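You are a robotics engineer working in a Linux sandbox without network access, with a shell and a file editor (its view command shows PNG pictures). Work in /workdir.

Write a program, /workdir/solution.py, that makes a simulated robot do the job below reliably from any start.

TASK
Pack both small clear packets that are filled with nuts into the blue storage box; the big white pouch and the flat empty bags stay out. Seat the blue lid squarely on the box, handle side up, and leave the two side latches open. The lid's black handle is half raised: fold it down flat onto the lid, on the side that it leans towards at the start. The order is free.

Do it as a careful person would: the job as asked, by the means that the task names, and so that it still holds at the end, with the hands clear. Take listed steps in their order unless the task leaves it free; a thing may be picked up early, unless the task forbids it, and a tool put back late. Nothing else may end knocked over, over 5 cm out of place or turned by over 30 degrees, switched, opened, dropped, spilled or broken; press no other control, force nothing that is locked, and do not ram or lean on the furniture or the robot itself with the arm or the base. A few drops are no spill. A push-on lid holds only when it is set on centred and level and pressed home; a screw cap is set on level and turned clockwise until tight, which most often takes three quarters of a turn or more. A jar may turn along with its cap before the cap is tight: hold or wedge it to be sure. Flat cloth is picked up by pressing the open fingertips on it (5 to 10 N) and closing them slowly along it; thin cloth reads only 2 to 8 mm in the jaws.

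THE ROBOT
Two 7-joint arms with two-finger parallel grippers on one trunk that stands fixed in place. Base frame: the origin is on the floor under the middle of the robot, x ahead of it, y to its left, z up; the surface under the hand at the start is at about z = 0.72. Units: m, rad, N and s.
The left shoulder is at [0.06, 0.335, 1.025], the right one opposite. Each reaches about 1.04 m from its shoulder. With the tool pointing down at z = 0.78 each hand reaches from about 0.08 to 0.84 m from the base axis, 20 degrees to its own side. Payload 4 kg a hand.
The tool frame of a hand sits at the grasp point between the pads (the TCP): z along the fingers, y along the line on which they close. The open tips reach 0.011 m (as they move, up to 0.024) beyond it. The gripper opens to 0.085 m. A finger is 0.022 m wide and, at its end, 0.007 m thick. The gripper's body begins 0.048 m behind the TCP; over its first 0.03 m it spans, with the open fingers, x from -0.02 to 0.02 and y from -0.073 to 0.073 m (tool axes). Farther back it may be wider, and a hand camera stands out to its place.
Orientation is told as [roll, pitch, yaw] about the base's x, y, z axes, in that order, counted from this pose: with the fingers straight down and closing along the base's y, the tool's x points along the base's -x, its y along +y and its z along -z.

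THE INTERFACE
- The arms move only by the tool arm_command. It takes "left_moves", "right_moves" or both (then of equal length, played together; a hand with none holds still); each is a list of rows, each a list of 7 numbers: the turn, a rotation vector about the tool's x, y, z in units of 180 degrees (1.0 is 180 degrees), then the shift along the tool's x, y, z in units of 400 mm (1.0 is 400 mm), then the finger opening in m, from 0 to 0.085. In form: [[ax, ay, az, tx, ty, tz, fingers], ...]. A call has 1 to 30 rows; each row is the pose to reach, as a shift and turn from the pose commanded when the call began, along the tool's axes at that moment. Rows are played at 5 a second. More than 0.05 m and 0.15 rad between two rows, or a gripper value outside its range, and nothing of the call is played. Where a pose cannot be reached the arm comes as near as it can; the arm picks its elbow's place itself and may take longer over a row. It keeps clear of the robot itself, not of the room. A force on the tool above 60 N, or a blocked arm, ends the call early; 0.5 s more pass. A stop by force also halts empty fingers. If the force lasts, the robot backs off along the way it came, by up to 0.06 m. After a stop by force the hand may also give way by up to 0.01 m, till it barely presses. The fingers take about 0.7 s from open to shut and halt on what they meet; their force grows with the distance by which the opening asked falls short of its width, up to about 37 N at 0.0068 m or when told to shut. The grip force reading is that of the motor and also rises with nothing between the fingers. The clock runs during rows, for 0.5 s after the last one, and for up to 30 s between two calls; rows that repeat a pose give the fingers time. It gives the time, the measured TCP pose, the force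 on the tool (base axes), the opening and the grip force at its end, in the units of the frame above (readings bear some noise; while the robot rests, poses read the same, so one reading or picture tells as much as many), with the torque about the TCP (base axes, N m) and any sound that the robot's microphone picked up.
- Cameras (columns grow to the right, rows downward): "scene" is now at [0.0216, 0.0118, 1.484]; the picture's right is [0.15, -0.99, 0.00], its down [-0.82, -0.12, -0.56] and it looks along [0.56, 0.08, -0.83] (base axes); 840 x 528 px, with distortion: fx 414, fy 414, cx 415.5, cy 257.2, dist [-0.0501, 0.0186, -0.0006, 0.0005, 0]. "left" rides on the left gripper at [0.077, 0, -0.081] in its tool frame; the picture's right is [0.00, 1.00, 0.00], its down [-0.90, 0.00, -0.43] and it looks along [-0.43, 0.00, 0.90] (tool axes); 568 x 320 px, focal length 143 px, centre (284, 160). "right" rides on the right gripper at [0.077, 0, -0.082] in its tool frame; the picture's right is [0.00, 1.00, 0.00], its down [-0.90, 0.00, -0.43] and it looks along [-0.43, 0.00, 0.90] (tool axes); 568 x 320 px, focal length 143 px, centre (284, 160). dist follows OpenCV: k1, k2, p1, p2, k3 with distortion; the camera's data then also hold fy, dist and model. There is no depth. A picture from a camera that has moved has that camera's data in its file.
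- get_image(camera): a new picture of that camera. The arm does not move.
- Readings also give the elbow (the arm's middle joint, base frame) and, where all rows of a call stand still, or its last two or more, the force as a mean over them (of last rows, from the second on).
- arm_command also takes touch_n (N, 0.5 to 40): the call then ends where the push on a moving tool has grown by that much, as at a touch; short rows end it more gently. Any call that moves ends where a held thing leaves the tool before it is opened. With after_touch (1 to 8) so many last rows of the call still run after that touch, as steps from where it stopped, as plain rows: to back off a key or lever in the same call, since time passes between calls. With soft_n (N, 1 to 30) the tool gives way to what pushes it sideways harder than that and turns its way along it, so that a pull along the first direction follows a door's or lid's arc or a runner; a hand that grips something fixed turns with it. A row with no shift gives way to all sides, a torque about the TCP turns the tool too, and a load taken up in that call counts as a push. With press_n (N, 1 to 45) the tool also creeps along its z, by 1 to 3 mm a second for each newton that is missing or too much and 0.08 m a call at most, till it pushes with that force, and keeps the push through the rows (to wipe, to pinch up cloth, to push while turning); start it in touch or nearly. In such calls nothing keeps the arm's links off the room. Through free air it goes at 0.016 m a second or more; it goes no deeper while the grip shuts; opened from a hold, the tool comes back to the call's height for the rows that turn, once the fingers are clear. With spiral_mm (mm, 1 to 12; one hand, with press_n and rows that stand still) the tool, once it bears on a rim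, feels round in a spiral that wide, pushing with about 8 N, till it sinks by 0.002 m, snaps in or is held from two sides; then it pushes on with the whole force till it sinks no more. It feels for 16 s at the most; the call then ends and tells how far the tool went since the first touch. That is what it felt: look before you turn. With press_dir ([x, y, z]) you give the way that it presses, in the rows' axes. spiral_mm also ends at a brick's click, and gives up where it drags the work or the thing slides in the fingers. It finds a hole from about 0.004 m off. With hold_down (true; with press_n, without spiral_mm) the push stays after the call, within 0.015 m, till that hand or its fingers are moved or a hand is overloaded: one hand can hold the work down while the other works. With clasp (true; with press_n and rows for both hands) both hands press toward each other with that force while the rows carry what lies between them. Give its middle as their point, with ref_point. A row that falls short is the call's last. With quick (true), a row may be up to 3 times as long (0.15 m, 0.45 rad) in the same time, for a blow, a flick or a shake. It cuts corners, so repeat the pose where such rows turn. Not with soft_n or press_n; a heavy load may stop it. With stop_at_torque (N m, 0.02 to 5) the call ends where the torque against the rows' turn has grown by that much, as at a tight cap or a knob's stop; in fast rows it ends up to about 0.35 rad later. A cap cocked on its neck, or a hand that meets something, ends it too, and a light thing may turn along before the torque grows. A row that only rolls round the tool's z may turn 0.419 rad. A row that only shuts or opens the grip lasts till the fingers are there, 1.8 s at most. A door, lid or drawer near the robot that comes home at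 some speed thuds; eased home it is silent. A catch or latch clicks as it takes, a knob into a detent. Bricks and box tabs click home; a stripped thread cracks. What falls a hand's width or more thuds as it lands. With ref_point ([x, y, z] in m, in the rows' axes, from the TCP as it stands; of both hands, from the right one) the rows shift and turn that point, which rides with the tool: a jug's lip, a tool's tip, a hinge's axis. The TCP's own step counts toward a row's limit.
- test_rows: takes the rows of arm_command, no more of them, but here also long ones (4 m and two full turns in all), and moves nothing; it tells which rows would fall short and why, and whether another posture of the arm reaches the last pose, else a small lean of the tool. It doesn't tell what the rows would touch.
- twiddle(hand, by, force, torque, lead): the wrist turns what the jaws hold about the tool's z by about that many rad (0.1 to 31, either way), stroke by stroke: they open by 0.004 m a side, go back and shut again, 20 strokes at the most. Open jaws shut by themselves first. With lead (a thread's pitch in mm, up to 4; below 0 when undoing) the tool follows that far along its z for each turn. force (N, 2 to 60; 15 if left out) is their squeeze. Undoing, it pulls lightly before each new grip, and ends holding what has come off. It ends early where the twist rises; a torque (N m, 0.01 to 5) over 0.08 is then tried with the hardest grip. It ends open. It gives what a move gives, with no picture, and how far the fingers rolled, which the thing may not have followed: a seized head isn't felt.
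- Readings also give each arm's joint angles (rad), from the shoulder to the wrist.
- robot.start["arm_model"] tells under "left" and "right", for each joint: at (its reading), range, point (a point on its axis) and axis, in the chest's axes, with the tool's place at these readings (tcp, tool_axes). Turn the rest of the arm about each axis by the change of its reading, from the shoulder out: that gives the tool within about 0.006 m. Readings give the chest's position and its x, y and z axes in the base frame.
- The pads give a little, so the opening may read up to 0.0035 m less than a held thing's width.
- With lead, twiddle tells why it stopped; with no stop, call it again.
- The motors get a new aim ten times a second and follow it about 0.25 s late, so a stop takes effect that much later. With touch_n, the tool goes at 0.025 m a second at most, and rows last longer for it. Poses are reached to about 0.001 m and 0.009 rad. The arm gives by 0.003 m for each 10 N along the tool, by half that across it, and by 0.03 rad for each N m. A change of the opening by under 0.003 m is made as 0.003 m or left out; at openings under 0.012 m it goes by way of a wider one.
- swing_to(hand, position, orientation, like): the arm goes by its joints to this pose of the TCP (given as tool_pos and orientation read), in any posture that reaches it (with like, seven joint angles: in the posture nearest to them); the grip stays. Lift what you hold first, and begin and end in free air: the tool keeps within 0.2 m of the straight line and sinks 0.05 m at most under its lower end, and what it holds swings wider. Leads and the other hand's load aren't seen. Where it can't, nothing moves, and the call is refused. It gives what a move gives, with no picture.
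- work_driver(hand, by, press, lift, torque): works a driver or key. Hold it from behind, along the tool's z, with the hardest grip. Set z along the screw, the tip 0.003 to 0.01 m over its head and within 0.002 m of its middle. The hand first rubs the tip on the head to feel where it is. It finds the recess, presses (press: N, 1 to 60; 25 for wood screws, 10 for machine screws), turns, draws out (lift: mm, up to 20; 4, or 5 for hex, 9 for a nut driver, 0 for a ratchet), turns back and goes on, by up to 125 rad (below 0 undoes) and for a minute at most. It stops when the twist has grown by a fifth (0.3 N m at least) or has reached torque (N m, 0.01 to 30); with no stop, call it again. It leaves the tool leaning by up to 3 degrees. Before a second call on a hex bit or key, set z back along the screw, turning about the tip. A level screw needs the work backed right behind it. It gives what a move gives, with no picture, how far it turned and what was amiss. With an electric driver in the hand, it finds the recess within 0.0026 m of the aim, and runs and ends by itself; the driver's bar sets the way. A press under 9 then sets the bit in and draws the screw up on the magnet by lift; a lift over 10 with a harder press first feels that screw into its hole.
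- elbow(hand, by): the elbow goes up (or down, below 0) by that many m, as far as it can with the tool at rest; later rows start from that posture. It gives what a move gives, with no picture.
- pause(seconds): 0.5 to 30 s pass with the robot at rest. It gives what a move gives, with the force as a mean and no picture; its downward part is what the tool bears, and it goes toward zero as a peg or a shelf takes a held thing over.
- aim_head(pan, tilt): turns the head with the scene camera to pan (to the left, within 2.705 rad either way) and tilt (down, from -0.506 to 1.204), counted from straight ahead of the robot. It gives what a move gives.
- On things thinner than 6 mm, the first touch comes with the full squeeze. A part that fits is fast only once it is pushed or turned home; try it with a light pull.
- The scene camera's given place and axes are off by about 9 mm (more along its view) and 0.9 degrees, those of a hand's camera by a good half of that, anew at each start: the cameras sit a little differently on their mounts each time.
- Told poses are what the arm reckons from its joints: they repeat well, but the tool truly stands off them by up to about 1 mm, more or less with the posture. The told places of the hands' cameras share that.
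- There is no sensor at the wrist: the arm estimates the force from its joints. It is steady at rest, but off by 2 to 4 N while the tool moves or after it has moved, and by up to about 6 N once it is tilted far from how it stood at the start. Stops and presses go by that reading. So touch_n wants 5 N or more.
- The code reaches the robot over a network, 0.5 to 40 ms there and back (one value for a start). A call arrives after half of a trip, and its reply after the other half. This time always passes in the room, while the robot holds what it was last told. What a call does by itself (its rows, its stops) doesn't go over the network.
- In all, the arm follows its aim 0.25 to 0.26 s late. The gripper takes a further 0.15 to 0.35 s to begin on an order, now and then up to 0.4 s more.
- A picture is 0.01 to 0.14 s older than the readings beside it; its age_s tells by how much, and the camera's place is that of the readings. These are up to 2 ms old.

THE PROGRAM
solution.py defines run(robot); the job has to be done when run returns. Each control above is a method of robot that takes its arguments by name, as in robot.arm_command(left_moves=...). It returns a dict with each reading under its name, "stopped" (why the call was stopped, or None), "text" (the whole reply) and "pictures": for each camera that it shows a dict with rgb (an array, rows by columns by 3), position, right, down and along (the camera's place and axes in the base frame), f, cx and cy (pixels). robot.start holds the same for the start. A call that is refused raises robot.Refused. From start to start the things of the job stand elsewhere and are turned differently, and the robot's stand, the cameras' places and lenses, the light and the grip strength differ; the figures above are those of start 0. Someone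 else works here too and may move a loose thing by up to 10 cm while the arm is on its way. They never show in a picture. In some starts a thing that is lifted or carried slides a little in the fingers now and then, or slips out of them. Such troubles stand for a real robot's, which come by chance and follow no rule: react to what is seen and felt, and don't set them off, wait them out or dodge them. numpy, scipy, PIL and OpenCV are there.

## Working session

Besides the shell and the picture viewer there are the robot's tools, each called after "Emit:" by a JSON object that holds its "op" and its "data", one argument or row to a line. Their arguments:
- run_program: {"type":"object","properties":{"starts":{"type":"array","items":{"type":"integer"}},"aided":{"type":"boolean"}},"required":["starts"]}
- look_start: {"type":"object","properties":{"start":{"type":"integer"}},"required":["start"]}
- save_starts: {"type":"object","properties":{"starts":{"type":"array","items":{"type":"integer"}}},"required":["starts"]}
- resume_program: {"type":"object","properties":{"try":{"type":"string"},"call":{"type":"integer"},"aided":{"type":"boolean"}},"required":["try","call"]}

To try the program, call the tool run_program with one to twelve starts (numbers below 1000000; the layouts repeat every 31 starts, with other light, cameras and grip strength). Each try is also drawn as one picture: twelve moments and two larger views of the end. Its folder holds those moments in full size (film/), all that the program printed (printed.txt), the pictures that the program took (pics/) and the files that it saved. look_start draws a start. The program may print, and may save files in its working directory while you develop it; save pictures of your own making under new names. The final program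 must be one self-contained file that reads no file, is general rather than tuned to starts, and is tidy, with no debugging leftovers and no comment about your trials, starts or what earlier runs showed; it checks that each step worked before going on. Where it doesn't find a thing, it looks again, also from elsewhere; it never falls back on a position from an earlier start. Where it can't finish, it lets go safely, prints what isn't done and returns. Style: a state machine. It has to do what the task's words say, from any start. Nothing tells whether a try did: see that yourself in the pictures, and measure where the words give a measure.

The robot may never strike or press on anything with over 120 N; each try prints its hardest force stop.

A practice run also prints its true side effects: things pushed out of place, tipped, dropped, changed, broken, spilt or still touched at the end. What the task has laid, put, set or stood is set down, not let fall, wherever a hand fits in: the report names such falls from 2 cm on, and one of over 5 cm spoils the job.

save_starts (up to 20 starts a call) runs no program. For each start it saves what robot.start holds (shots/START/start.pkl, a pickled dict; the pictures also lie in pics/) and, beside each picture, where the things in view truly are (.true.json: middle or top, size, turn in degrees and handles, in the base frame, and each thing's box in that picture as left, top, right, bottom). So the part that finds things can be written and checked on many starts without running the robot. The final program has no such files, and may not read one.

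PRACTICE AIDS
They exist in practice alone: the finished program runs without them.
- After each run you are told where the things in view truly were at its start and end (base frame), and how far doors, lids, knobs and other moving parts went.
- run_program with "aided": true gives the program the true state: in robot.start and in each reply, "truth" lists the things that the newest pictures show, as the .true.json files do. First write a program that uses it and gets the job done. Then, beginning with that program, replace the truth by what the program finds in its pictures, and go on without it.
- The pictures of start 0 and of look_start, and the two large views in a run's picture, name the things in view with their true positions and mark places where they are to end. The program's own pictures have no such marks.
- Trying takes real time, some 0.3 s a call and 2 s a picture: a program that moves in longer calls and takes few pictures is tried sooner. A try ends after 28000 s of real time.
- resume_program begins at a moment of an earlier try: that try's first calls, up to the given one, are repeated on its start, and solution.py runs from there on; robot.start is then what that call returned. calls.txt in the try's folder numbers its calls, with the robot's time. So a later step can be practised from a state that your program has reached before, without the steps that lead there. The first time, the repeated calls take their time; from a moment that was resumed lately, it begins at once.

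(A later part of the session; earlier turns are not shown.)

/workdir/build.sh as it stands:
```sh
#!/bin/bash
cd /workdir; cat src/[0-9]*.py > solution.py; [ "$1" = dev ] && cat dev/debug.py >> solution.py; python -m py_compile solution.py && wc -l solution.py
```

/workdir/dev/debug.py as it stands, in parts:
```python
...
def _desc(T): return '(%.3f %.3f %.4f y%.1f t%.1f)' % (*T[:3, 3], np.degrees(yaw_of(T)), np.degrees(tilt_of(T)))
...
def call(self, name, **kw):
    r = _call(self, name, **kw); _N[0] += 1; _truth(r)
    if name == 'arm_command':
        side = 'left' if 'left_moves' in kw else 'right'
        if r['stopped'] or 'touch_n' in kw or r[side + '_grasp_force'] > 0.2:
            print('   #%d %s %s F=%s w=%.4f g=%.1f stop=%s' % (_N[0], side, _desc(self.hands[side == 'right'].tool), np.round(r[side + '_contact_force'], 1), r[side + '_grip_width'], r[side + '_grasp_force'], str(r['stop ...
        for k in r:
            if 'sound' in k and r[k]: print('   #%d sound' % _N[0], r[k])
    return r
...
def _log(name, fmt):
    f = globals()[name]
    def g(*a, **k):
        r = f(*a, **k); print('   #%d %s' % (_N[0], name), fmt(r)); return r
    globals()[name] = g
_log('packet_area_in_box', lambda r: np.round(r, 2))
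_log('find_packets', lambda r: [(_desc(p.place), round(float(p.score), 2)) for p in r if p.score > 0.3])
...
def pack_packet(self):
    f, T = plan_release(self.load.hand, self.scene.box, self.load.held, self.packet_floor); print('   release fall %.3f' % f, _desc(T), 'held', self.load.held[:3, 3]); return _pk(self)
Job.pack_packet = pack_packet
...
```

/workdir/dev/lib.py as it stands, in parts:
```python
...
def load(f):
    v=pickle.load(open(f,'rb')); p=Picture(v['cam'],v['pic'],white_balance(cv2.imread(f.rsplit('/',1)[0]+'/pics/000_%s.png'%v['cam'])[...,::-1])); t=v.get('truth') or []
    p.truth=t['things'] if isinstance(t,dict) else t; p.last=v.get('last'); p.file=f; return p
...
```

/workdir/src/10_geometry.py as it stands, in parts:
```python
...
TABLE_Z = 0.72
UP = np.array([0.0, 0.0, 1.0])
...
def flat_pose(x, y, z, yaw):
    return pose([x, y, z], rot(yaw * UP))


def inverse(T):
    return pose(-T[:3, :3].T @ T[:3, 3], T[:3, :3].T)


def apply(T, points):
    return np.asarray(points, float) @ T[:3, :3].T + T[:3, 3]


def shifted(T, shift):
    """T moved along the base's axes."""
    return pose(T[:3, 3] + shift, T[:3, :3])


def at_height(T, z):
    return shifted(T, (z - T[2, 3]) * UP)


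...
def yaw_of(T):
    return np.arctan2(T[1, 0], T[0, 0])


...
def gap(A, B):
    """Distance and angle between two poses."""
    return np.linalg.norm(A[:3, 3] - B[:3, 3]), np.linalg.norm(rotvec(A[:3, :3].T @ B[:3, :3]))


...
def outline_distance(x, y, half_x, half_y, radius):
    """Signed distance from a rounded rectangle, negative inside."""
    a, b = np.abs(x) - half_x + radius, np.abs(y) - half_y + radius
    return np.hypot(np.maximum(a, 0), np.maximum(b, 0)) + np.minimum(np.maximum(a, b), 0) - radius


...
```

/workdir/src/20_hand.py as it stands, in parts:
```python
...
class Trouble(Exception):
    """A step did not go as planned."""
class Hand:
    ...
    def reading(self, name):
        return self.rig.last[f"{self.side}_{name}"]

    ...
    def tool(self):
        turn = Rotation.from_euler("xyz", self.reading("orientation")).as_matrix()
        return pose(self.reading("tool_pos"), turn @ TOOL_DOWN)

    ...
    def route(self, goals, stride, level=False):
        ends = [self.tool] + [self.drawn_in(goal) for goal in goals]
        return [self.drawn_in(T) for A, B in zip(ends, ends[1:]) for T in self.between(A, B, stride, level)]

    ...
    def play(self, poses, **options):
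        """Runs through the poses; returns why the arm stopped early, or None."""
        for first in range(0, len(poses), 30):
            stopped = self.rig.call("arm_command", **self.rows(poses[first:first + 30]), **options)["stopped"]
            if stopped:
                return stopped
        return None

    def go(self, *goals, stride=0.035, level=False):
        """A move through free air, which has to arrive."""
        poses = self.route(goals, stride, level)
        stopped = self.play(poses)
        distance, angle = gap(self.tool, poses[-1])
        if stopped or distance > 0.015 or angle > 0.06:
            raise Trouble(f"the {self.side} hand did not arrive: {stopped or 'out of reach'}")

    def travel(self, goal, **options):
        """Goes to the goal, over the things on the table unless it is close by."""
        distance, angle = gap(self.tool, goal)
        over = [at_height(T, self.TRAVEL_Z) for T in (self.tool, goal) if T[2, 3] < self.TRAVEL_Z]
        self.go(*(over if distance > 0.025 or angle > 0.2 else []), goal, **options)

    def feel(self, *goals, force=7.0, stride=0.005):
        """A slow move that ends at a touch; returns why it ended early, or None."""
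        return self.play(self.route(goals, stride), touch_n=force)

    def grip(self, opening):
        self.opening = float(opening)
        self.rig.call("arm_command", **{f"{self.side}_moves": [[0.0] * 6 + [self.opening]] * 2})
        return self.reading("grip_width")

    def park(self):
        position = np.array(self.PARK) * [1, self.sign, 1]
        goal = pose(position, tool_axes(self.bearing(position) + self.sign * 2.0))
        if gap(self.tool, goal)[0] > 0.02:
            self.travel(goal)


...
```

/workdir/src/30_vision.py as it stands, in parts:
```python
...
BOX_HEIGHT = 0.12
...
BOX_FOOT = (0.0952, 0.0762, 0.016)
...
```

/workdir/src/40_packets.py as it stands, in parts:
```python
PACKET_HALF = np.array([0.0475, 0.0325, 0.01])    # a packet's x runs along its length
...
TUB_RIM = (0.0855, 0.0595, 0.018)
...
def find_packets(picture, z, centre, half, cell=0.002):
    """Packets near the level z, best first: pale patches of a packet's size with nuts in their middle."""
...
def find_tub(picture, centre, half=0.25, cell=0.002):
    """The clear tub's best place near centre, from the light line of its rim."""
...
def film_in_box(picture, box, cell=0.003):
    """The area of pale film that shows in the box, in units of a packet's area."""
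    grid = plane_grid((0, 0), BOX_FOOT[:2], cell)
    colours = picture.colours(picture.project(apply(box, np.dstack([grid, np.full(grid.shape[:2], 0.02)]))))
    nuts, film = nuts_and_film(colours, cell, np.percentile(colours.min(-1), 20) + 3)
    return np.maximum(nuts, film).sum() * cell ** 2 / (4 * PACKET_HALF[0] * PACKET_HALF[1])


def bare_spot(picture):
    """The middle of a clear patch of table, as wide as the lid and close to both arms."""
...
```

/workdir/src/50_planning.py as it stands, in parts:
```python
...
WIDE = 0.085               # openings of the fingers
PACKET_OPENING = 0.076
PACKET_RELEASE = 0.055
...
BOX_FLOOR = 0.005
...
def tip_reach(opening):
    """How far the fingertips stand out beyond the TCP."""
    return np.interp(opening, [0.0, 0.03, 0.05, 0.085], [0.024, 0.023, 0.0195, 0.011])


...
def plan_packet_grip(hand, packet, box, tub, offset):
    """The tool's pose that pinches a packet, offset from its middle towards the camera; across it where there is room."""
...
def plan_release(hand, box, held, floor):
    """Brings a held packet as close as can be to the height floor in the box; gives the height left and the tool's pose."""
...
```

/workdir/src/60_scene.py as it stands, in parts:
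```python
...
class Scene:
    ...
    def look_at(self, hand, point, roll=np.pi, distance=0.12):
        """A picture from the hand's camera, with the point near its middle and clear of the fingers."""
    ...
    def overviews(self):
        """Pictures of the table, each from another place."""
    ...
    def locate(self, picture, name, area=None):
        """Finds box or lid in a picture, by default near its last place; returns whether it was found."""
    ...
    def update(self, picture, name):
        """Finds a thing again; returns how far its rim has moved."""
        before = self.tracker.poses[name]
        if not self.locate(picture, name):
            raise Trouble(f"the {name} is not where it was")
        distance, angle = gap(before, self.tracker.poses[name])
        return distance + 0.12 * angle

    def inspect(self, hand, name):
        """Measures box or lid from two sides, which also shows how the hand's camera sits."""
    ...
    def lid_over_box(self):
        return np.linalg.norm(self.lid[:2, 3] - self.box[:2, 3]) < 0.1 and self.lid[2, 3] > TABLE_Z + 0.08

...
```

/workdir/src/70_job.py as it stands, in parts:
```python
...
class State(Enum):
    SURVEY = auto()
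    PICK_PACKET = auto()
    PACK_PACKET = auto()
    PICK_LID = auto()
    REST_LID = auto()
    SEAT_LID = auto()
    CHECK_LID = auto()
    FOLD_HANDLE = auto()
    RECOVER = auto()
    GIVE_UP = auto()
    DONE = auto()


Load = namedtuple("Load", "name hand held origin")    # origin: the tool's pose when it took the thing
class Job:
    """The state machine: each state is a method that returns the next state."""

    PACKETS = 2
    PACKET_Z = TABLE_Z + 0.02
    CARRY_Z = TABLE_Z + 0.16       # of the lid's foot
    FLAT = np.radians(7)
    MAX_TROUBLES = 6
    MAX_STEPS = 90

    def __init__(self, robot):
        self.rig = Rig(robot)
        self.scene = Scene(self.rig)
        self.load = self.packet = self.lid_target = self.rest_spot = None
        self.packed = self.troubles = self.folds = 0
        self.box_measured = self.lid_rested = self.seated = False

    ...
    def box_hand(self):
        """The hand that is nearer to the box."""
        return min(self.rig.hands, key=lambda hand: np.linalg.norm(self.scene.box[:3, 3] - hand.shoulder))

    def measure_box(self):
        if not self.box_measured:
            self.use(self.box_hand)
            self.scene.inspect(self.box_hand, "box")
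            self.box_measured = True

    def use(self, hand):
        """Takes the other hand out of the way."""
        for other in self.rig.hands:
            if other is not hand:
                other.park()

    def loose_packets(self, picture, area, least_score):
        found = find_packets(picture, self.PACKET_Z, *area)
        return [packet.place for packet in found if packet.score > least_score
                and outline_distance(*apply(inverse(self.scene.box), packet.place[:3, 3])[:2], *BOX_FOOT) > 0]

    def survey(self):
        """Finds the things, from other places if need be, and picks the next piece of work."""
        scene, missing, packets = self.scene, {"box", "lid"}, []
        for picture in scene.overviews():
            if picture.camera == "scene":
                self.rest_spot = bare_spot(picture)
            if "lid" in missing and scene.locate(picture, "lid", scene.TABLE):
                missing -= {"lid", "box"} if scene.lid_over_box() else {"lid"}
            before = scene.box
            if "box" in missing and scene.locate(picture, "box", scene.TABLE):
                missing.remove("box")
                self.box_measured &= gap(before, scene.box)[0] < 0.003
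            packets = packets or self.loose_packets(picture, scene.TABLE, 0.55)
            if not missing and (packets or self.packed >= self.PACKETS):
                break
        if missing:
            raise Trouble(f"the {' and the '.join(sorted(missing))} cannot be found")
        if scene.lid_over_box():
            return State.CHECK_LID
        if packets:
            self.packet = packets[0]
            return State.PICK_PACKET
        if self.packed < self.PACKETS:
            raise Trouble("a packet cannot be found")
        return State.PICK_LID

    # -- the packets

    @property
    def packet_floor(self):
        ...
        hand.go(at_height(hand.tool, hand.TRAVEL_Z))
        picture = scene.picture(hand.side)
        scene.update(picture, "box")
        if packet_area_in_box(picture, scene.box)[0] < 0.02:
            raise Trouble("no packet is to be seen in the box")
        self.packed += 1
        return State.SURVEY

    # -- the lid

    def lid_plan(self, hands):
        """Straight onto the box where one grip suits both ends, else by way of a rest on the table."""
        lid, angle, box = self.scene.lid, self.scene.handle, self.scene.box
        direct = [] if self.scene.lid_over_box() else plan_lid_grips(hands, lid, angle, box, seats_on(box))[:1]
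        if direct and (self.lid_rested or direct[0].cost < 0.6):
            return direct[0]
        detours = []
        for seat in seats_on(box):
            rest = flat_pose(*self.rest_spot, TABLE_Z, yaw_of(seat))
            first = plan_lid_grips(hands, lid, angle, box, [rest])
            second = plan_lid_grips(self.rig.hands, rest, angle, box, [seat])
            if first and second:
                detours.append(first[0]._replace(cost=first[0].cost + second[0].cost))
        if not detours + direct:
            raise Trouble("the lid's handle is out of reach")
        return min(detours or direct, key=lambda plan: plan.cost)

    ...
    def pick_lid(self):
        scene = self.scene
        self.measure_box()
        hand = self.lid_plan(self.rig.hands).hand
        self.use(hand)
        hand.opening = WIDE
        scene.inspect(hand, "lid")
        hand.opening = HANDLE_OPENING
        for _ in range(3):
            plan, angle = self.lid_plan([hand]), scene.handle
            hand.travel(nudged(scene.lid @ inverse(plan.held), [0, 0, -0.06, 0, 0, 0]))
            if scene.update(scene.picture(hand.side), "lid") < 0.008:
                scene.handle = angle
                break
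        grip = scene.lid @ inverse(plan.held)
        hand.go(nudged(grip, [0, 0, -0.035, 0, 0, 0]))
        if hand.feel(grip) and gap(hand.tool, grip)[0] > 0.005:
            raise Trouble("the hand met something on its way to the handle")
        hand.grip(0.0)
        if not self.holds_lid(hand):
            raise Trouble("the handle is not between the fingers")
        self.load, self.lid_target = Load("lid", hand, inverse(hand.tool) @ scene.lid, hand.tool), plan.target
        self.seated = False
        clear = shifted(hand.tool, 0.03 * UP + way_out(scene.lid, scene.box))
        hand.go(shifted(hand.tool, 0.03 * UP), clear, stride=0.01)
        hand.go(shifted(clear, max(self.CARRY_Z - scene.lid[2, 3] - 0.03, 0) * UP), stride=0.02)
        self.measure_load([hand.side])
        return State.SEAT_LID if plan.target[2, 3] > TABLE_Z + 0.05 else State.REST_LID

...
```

```bash
cd /workdir && python - <<'EOF'
s=open('src/20_hand.py').read()
old=s[s.index('    def feel('):s.index('    def grip(')]
new='''    def feel(self, *goals, force=7.0, stride=0.005):
        """A slow move that ends at a touch; returns whether it did.  The force is an estimate, so a touch has to recur."""
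        poses, touch = self.route(goals, stride), None
        while self.play(poses, touch_n=force):
            poses = poses[np.argmin([gap(T, self.tool)[0] for T in poses]):]
            if len(poses) < 2 or (touch is not None and gap(touch, self.tool)[0] < 0.004):
                return True
            poses, touch = poses[1:], self.tool
        return False

'''
s=s.replace(old,new)
open('src/20_hand.py','w').write(s)

s=open('src/70_job.py').read()
s=s.replace("    SURVEY = auto()\n","    SURVEY = auto()\n    MEASURE_BOX = auto()\n")
start=s.index('    def measure_box(self):'); end=s.index('    # -- the lid')
s=s[:start]+'''    def use(self, hand):
        """Takes the other hand out of the way."""
        for other in self.rig.hands:
            if other is not hand:
                other.park()

    def loose_packets(self, picture, z, area, least_score):
        """Packets outside the box, the nearest to it first; a place where none was found counts for less."""
        found = []
        for place, score in find_packets(picture, z, *area):
            score -= 0.15 * sum(gap(place, other)[0] < 0.03 for other in self.dead_ends)
            distance = outline_distance(*apply(inverse(self.scene.box), place[:3, 3])[:2], *BOX_FOOT)
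            if score > least_score and distance > 0:
                found.append((distance + (score < self.SURE), place))
        return [place for _, place in sorted(found, key=lambda entry: entry[0])]

    def survey(self):
        """Finds the things, from other places if need be, and picks the next piece of work."""
        scene, missing, packets = self.scene, {"box", "lid"}, []
        all_packed = self.packed >= self.PACKETS
        for picture in scene.overviews():
            if picture.camera == "scene":
                self.overview = picture
            if "lid" in missing and scene.locate(picture, "lid", scene.TABLE):
                missing -= {"lid", "box"} if scene.lid_over_box() else {"lid"}
            before = scene.box
            if "box" in missing and scene.locate(picture, "box", scene.TABLE):
                missing.remove("box")
                self.box_measured &= gap(before, scene.box)[0] < 0.003
            packets = packets or self.loose_packets(picture, TABLE_Z + 0.02, scene.TABLE, self.SURE if all_packed else 0.55)
            if not missing and (packets or all_packed or not self.box_measured):
                break
        if missing:
            raise Trouble(f"the {' and the '.join(sorted(missing))} cannot be found")
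        if scene.lid_over_box():
            return State.CHECK_LID
        if not self.box_measured:
            return State.MEASURE_BOX
        if packets:
            self.packet = packets[0]
            return State.PICK_PACKET
        if not all_packed:
            return State.COUNT_PACKETS
        return State.PICK_LID

    def measure_box(self):
        self.use(self.box_hand)
        self.box_hand.opening = WIDE
        self.scene.inspect(self.box_hand, "box")
        self.box_measured = True
        return State.SURVEY

    # -- the packets

    @property
    def packet_floor(self):
        """The height on which the next packet will lie."""
        return TABLE_Z + BOX_FLOOR + 0.012 * min(self.packed, 1)

    def packet_grip(self, hand, tub):
        """Grips the packet as near its middle as still lets the hand set it down in the box."""
        packet, box = at_height(self.packet, TABLE_Z + PACKET_HALF[2] - 0.003), self.scene.box
        for offset in (0.006, 0.02, 0.032):
            grip = plan_packet_grip(hand, packet, box, tub, offset)
            held = inverse(grip) @ packet
            if plan_release(hand, box, held, self.packet_floor)[0] < 0.015:
                break
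        return grip, held

    @staticmethod
    def holds_packet(hand):
        return hand.reading("grip_width") > 0.0015

    def pick_packet(self):
        hand, spot = self.box_hand, self.packet[:2, 3]
        tub, score = find_tub(self.overview, spot)
        tub = tub if score > 0.38 else None
        in_tub = tub is not None and outline_distance(*apply(inverse(tub), self.packet[:3, 3])[:2], *TUB_RIM) < 0
        self.use(hand)
        hand.opening = PACKET_OPENING
        hand.travel(shifted(self.packet_grip(hand, tub)[0], 0.085 * UP))
        seen = self.loose_packets(self.scene.picture(hand.side), TABLE_Z + (0.025 if in_tub else 0.01), (spot, (0.03, 0.03)), 0.35)
        if not seen:
            self.dead_ends.append(self.packet)
            raise Trouble("the packet is not where it was")
        self.packet = seen[0]
        grip, held = self.packet_grip(hand, tub)
        hand.travel(shifted(grip, 0.085 * UP))
        hand.go(shifted(grip, 0.06 * UP))
        growth = (tip_reach(0.0) - tip_reach(PACKET_OPENING)) * grip[:3, 2]    # of the fingers as they shut
        hand.feel(shifted(grip, growth - 0.003 * UP))
        height = hand.tool[2, 3] - growth[2] - grip[2, 3]
        if height > 0.03:
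            raise Trouble("the hand met something above the packet")
        hand.go(shifted(grip, (max(height, 0) + 0.002) * UP))
        hand.grip(0.0)
        self.load = Load("packet", hand, held, hand.tool)
        hand.go(shifted(hand.tool, 0.04 * UP), stride=0.01)
        hand.go(at_height(hand.tool, hand.TRAVEL_Z), stride=0.025)
        if not self.holds_packet(hand):
            raise Trouble("the packet did not come along")
        return State.PACK_PACKET

    def packet_release(self):
        fall, release = plan_release(self.load.hand, self.scene.box, self.load.held, self.packet_floor)
        if fall > self.MAX_FALL:
            raise Trouble("the hand cannot reach down into the box")
        return release

    def pack_packet(self):
        hand, scene = self.load.hand, self.scene
        for _ in range(3):
            hand.travel(at_height(self.packet_release(), hand.TRAVEL_Z))
            if scene.update(scene.picture(hand.side), "box") < 0.015:
                break
        if not self.holds_packet(hand):
            raise Trouble("the packet was lost on the way")
        release = self.packet_release()
        hand.go(at_height(release, hand.TRAVEL_Z), at_height(release, hand.TRAVEL_Z - 0.03))
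        hand.feel(release)
        if hand.tool[2, 3] > release[2, 3] + 0.015:
            raise Trouble("the way into the box was not free")
        hand.grip(PACKET_RELEASE)
        self.load = None
        hand.go(shifted(hand.tool, 0.03 * UP), stride=0.01)
        hand.go(at_height(hand.tool, hand.TRAVEL_Z))
        picture = scene.picture(hand.side)
        scene.update(picture, "box")
        if film_in_box(picture, scene.box) < 0.15:
            raise Trouble("no packet is to be seen in the box")
        self.packed += 1
        return State.SURVEY

    def count_packets(self):
        """No packet lies outside, yet not all were set into the box: one may have slipped into it."""
        hand, scene = self.box_hand, self.scene
        picture = scene.look_at(hand, apply(scene.box, [0, 0, BOX_HEIGHT]))
        scene.update(picture, "box")
        if film_in_box(picture, scene.box) < 0.7:
            raise Trouble("a packet cannot be found")
        self.packed = self.PACKETS
        return State.SURVEY

'''+s[end:]
s=s.replace("    PACK_PACKET = auto()\n","    PACK_PACKET = auto()\n    COUNT_PACKETS = auto()\n")
s=s.replace("    PACKET_Z = TABLE_Z + 0.02\n","    SURE = 0.7                     # score from which a sighting is a packet beyond doubt\n    MAX_FALL = 0.046\n")
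s=s.replace("self.load = self.packet = self.lid_target = self.rest_spot = None","self.load = self.packet = self.lid_target = self.overview = None\n        self.dead_ends = []")
s=s.replace("rest = flat_pose(*self.rest_spot, TABLE_Z, yaw_of(seat))","rest = flat_pose(*bare_spot(self.overview), TABLE_Z, yaw_of(seat))")
s=s.replace('''        scene = self.scene
        self.measure_box()
''','''        scene = self.scene
''')
open('src/70_job.py','w').write(s)
s=open('dev/debug.py').read()
s=s.replace("_log('packet_area_in_box', lambda r: np.round(r, 2))","_log('film_in_box', lambda r: np.round(r, 2))\n_log('find_tub', lambda r: (_desc(r.place), round(float(r.score), 2)))")
s=s.replace("str(r['stopped'])[:110]","str(r['stopped'])[8:260].replace('the force on the tool changed by as much as was asked','TOUCH')")
s=s.replace("print('   release fall %.3f' % f, _desc(T),","print('   release fall %.3f' % f, T is not None and _desc(T),")
open('dev/debug.py','w').write(s)
EOF
./build.sh dev
```

```text
1353 solution.py
```

Emit:
{"op": "run_program", "data": {
  "starts": [5,3,6,27],
  "aided": true
}}

```text
start 5: the program ran to its end; ended at 343 s after 128 calls; force stops 0; side effects: none; picture: runs/013_start5/film.png
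truly, at the start (base frame, m): nut packet middle [0.651, 0.189, 0.75], turned -90.0 degrees; storage box middle [0.971, 0.128, 0.78], turned 177.0 degrees; nut packet middle [0.425, 0.001, 0.73], turned 106.0 degrees; storage box lid middle [0.98, -0.153, 0.73], turned -9.0 degrees; storage box handle middle [0.983, -0.138, 0.759], turned to 54.8 degrees (shut 0.0, open 180.0); small zip bag middle [0.58, -0.208, 0.722]
truly, at the end (base frame, m): nut packet middle [0.652, 0.188, 0.738]; storage box middle [0.971, 0.128, 0.78], turned 177.0 degrees; nut packet middle [0.432, 0.012, 0.731]; storage box lid middle [0.98, -0.153, 0.73], turned -9.0 degrees; storage box handle middle [0.983, -0.138, 0.759], turned to 54.8 degrees (shut 0.0, open 180.0); small zip bag middle [0.572, 0.384, 0.722]; flour scoop middle [0.6, -0.58, 0.736], turned -86.0 degrees; small zip bag middle [0.582, -0.318, 0.722]; kitchen scale tare button middle [0.674, -0.465, 0.739], slid to -0.0 (shut 0.0, open 0.002)
truly, parts that move: storage box handle turns from 0 (shut) to 180 (open) degrees: 54.8 at the start, 54.8 to 54.8 on the way, 54.8 at the end; kitchen scale tare button slides from 0 (shut) to 2 (open) mm: -0 at the start, -0 to -0 on the way, -0 at the end; right box latch turns from 0 (shut) to 80 (open) degrees: 80 at the start, 80 to 80 on the way, 80 at the end; left box latch turns from 0 (shut) to 80 (open) degrees: 80 at the start, 80 to 80 on the way, 80 at the end
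PACK_PACKET: the box is not where it was
PICK_PACKET: the left hand did not arrive: stopped in row 1 (left hand): the held thing left the tool; the commanded pose is now the measured one
PACK_PACKET: the box is not where it was
PACK_PACKET: the box is not where it was
PACK_PACKET: the box is not where it was
PACK_PACKET: the box is not where it was
PACK_PACKET: the box is not where it was
Not done: 2 packet(s) not packed, lid not seated, handle not folded
calls 128 cpu 46

start 3: the program ran to its end; ended at 428 s after 188 calls; force stops 0; side effects: none; picture: runs/013_start3/film.png
truly, at the start (base frame, m): nut packet middle [0.651, 0.139, 0.75], turned -90.0 degrees; storage box middle [0.889, 0.094, 0.78], turned -90.0 degrees; nut packet middle [0.325, 0.156, 0.73], turned -109.0 degrees; storage box lid middle [0.88, -0.201, 0.73], turned 9.0 degrees; storage box handle middle [0.878, -0.186, 0.759], turned to 54.8 degrees (shut 0.0, open 180.0); small zip bag middle [0.58, -0.258, 0.722]; small zip bag middle [0.585, -0.148, 0.722]; small zip bag middle [0.582, -0.368, 0.722]; torn zip bag middle [0.675, -0.258, 0.722]
truly, at the end (base frame, m): storage box middle [0.899, 0.092, 0.78], turned -89.0 degrees; storage box lid middle [0.901, 0.091, 0.843], turned 91.0 degrees; storage box handle middle [0.874, 0.09, 0.849], turned to -0.0 degrees (shut 0.0, open 180.0); small zip bag middle [0.582, -0.368, 0.722]; small zip bag middle [0.572, 0.334, 0.722]; flour scoop middle [0.6, -0.63, 0.736], turned -86.0 degrees; small zip bag middle [0.58, -0.258, 0.722]; kitchen scale tare button middle [0.674, -0.515, 0.739], slid to -0.0 (shut 0.0, open 0.002)
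truly, parts that move: storage box handle turns from 0 (shut) to 180 (open) degrees: 54.8 at the start, -0 to 60.6 on the way, -0 at the end; kitchen scale tare button slides from 0 (shut) to 2 (open) mm: -0 at the start, -0 to -0 on the way, -0 at the end; left box latch turns from 0 (shut) to 80 (open) degrees: 80 at the start, 80 to 80 on the way, 80 at the end; right box latch turns from 0 (shut) to 80 (open) degrees: 80 at the start, 80 to 80 on the way, 80 at the end
FOLD_HANDLE: the left hand did not arrive: out of reach
FOLD_HANDLE: the left hand did not arrive: out of reach
FOLD_HANDLE: the left hand did not arrive: out of reach
PICK_LID: the lid's handle is out of reach
PICK_LID: the lid's handle is out of reach
PICK_LID: the lid's handle is out of reach
PICK_LID: the lid's handle is out of reach
Not done: lid not seated, handle not folded
calls 188 cpu 46

start 6: the program ran to its end; ended at 425 s after 185 calls; force stops 0; side effects: none; picture: runs/013_start6/film.png
truly, at the start (base frame, m): nut packet middle [0.6, 0.139, 0.75], turned -90.0 degrees; storage box middle [0.897, 0.107, 0.78], turned -84.0 degrees; nut packet middle [0.297, 0.194, 0.73], turned -128.0 degrees; storage box lid middle [0.835, -0.193, 0.73], turned -19.0 degrees; storage box handle middle [0.84, -0.178, 0.759], turned to 54.8 degrees (shut 0.0, open 180.0); clear tub middle [0.6, 0.139, 0.747], turned -90.0 degrees; small zip bag middle [0.522, 0.334, 0.722]; small zip bag middle [0.53, -0.258, 0.722]; small zip bag middle [0.535, -0.148, 0.722]
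truly, at the end (base frame, m): storage box middle [0.908, 0.106, 0.78], turned -84.0 degrees; storage box lid middle [0.91, 0.106, 0.843], turned 96.0 degrees; storage box handle middle [0.883, 0.104, 0.849], turned to -0.0 degrees (shut 0.0, open 180.0); small zip bag middle [0.532, -0.368, 0.722]; small zip bag middle [0.522, 0.334, 0.722]; flour scoop middle [0.55, -0.63, 0.736], turned -86.0 degrees; kitchen scale tare button middle [0.624, -0.515, 0.739], slid to -0.0 (shut 0.0, open 0.002); small zip bag middle [0.53, -0.258, 0.722]; bowl middle [0.644, 0.353, 0.756], turned -90.0 degrees; spoon middle [0.645, 0.321, 0.769], turned 94.0 degrees
truly, parts that move: storage box handle turns from 0 (shut) to 180 (open) degrees: 54.8 at the start, -0 to 60.5 on the way, -0 at the end; kitchen scale tare button slides from 0 (shut) to 2 (open) mm: -0 at the start, -0 to -0 on the way, -0 at the end; left box latch turns from 0 (shut) to 80 (open) degrees: 80 at the start, 80 to 80 on the way, 80 at the end; right box latch turns from 0 (shut) to 80 (open) degrees: 80 at the start, 80 to 80 on the way, 80 at the end
FOLD_HANDLE: the left hand did not arrive: out of reach
FOLD_HANDLE: the left hand did not arrive: out of reach
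FOLD_HANDLE: the left hand did not arrive: out of reach
PICK_LID: the lid's handle is out of reach
PICK_LID: the lid's handle is out of reach
PICK_LID: the lid's handle is out of reach
PICK_LID: the lid's handle is out of reach
Not done: lid not seated, handle not folded
calls 185 cpu 47

start 27: the program ran to its end; ended at 194 s after 78 calls; force stops 0; side effects: none; picture: runs/013_start27/film.png
truly, at the start (base frame, m): nut packet middle [0.651, 0.139, 0.75], turned -90.0 degrees; storage box middle [0.87, 0.125, 0.78], turned 97.0 degrees; nut packet middle [0.475, 0.217, 0.73], turned 38.0 degrees; storage box lid middle [0.961, -0.181, 0.73], turned -38.0 degrees; storage box handle middle [0.971, -0.169, 0.759], turned to 54.8 degrees (shut 0.0, open 180.0); clear tub middle [0.651, 0.139, 0.747], turned -90.0 degrees; small zip bag middle [0.585, -0.148, 0.722]; small zip bag middle [0.572, 0.334, 0.722]; small zip bag middle [0.58, -0.258, 0.722]
truly, at the end (base frame, m): nut packet middle [0.897, 0.099, 0.736]; storage box middle [0.87, 0.125, 0.78], turned 97.0 degrees; nut packet middle [0.895, 0.147, 0.74]; storage box lid middle [0.961, -0.181, 0.73], turned -38.0 degrees; storage box handle middle [0.971, -0.169, 0.759], turned to 54.8 degrees (shut 0.0, open 180.0); small zip bag middle [0.582, -0.368, 0.722]; small zip bag middle [0.572, 0.334, 0.722]; flour scoop middle [0.6, -0.63, 0.736], turned -86.0 degrees; small zip bag middle [0.58, -0.258, 0.722]; kitchen scale tare button middle [0.674, -0.515, 0.739], slid to -0.0 (shut 0.0, open 0.002)
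truly, parts that move: storage box handle turns from 0 (shut) to 180 (open) degrees: 54.8 at the start, 54.8 to 54.8 on the way, 54.8 at the end; kitchen scale tare button slides from 0 (shut) to 2 (open) mm: -0 at the start, -0 to -0 on the way, -0 at the end; right box latch turns from 0 (shut) to 80 (open) degrees: 80 at the start, 80 to 80 on the way, 80 at the end; left box latch turns from 0 (shut) to 80 (open) degrees: 80 at the start, 80 to 80 on the way, 80 at the end
PICK_LID: the lid's handle is out of reach
PICK_LID: the lid's handle is out of reach
PICK_LID: the lid's handle is out of reach
PICK_LID: the lid's handle is out of reach
PICK_LID: the lid's handle is out of reach
PICK_LID: the lid's handle is out of reach
PICK_LID: the lid's handle is out of reach
Not done: lid not seated, handle not folded
calls 78 cpu 30
```

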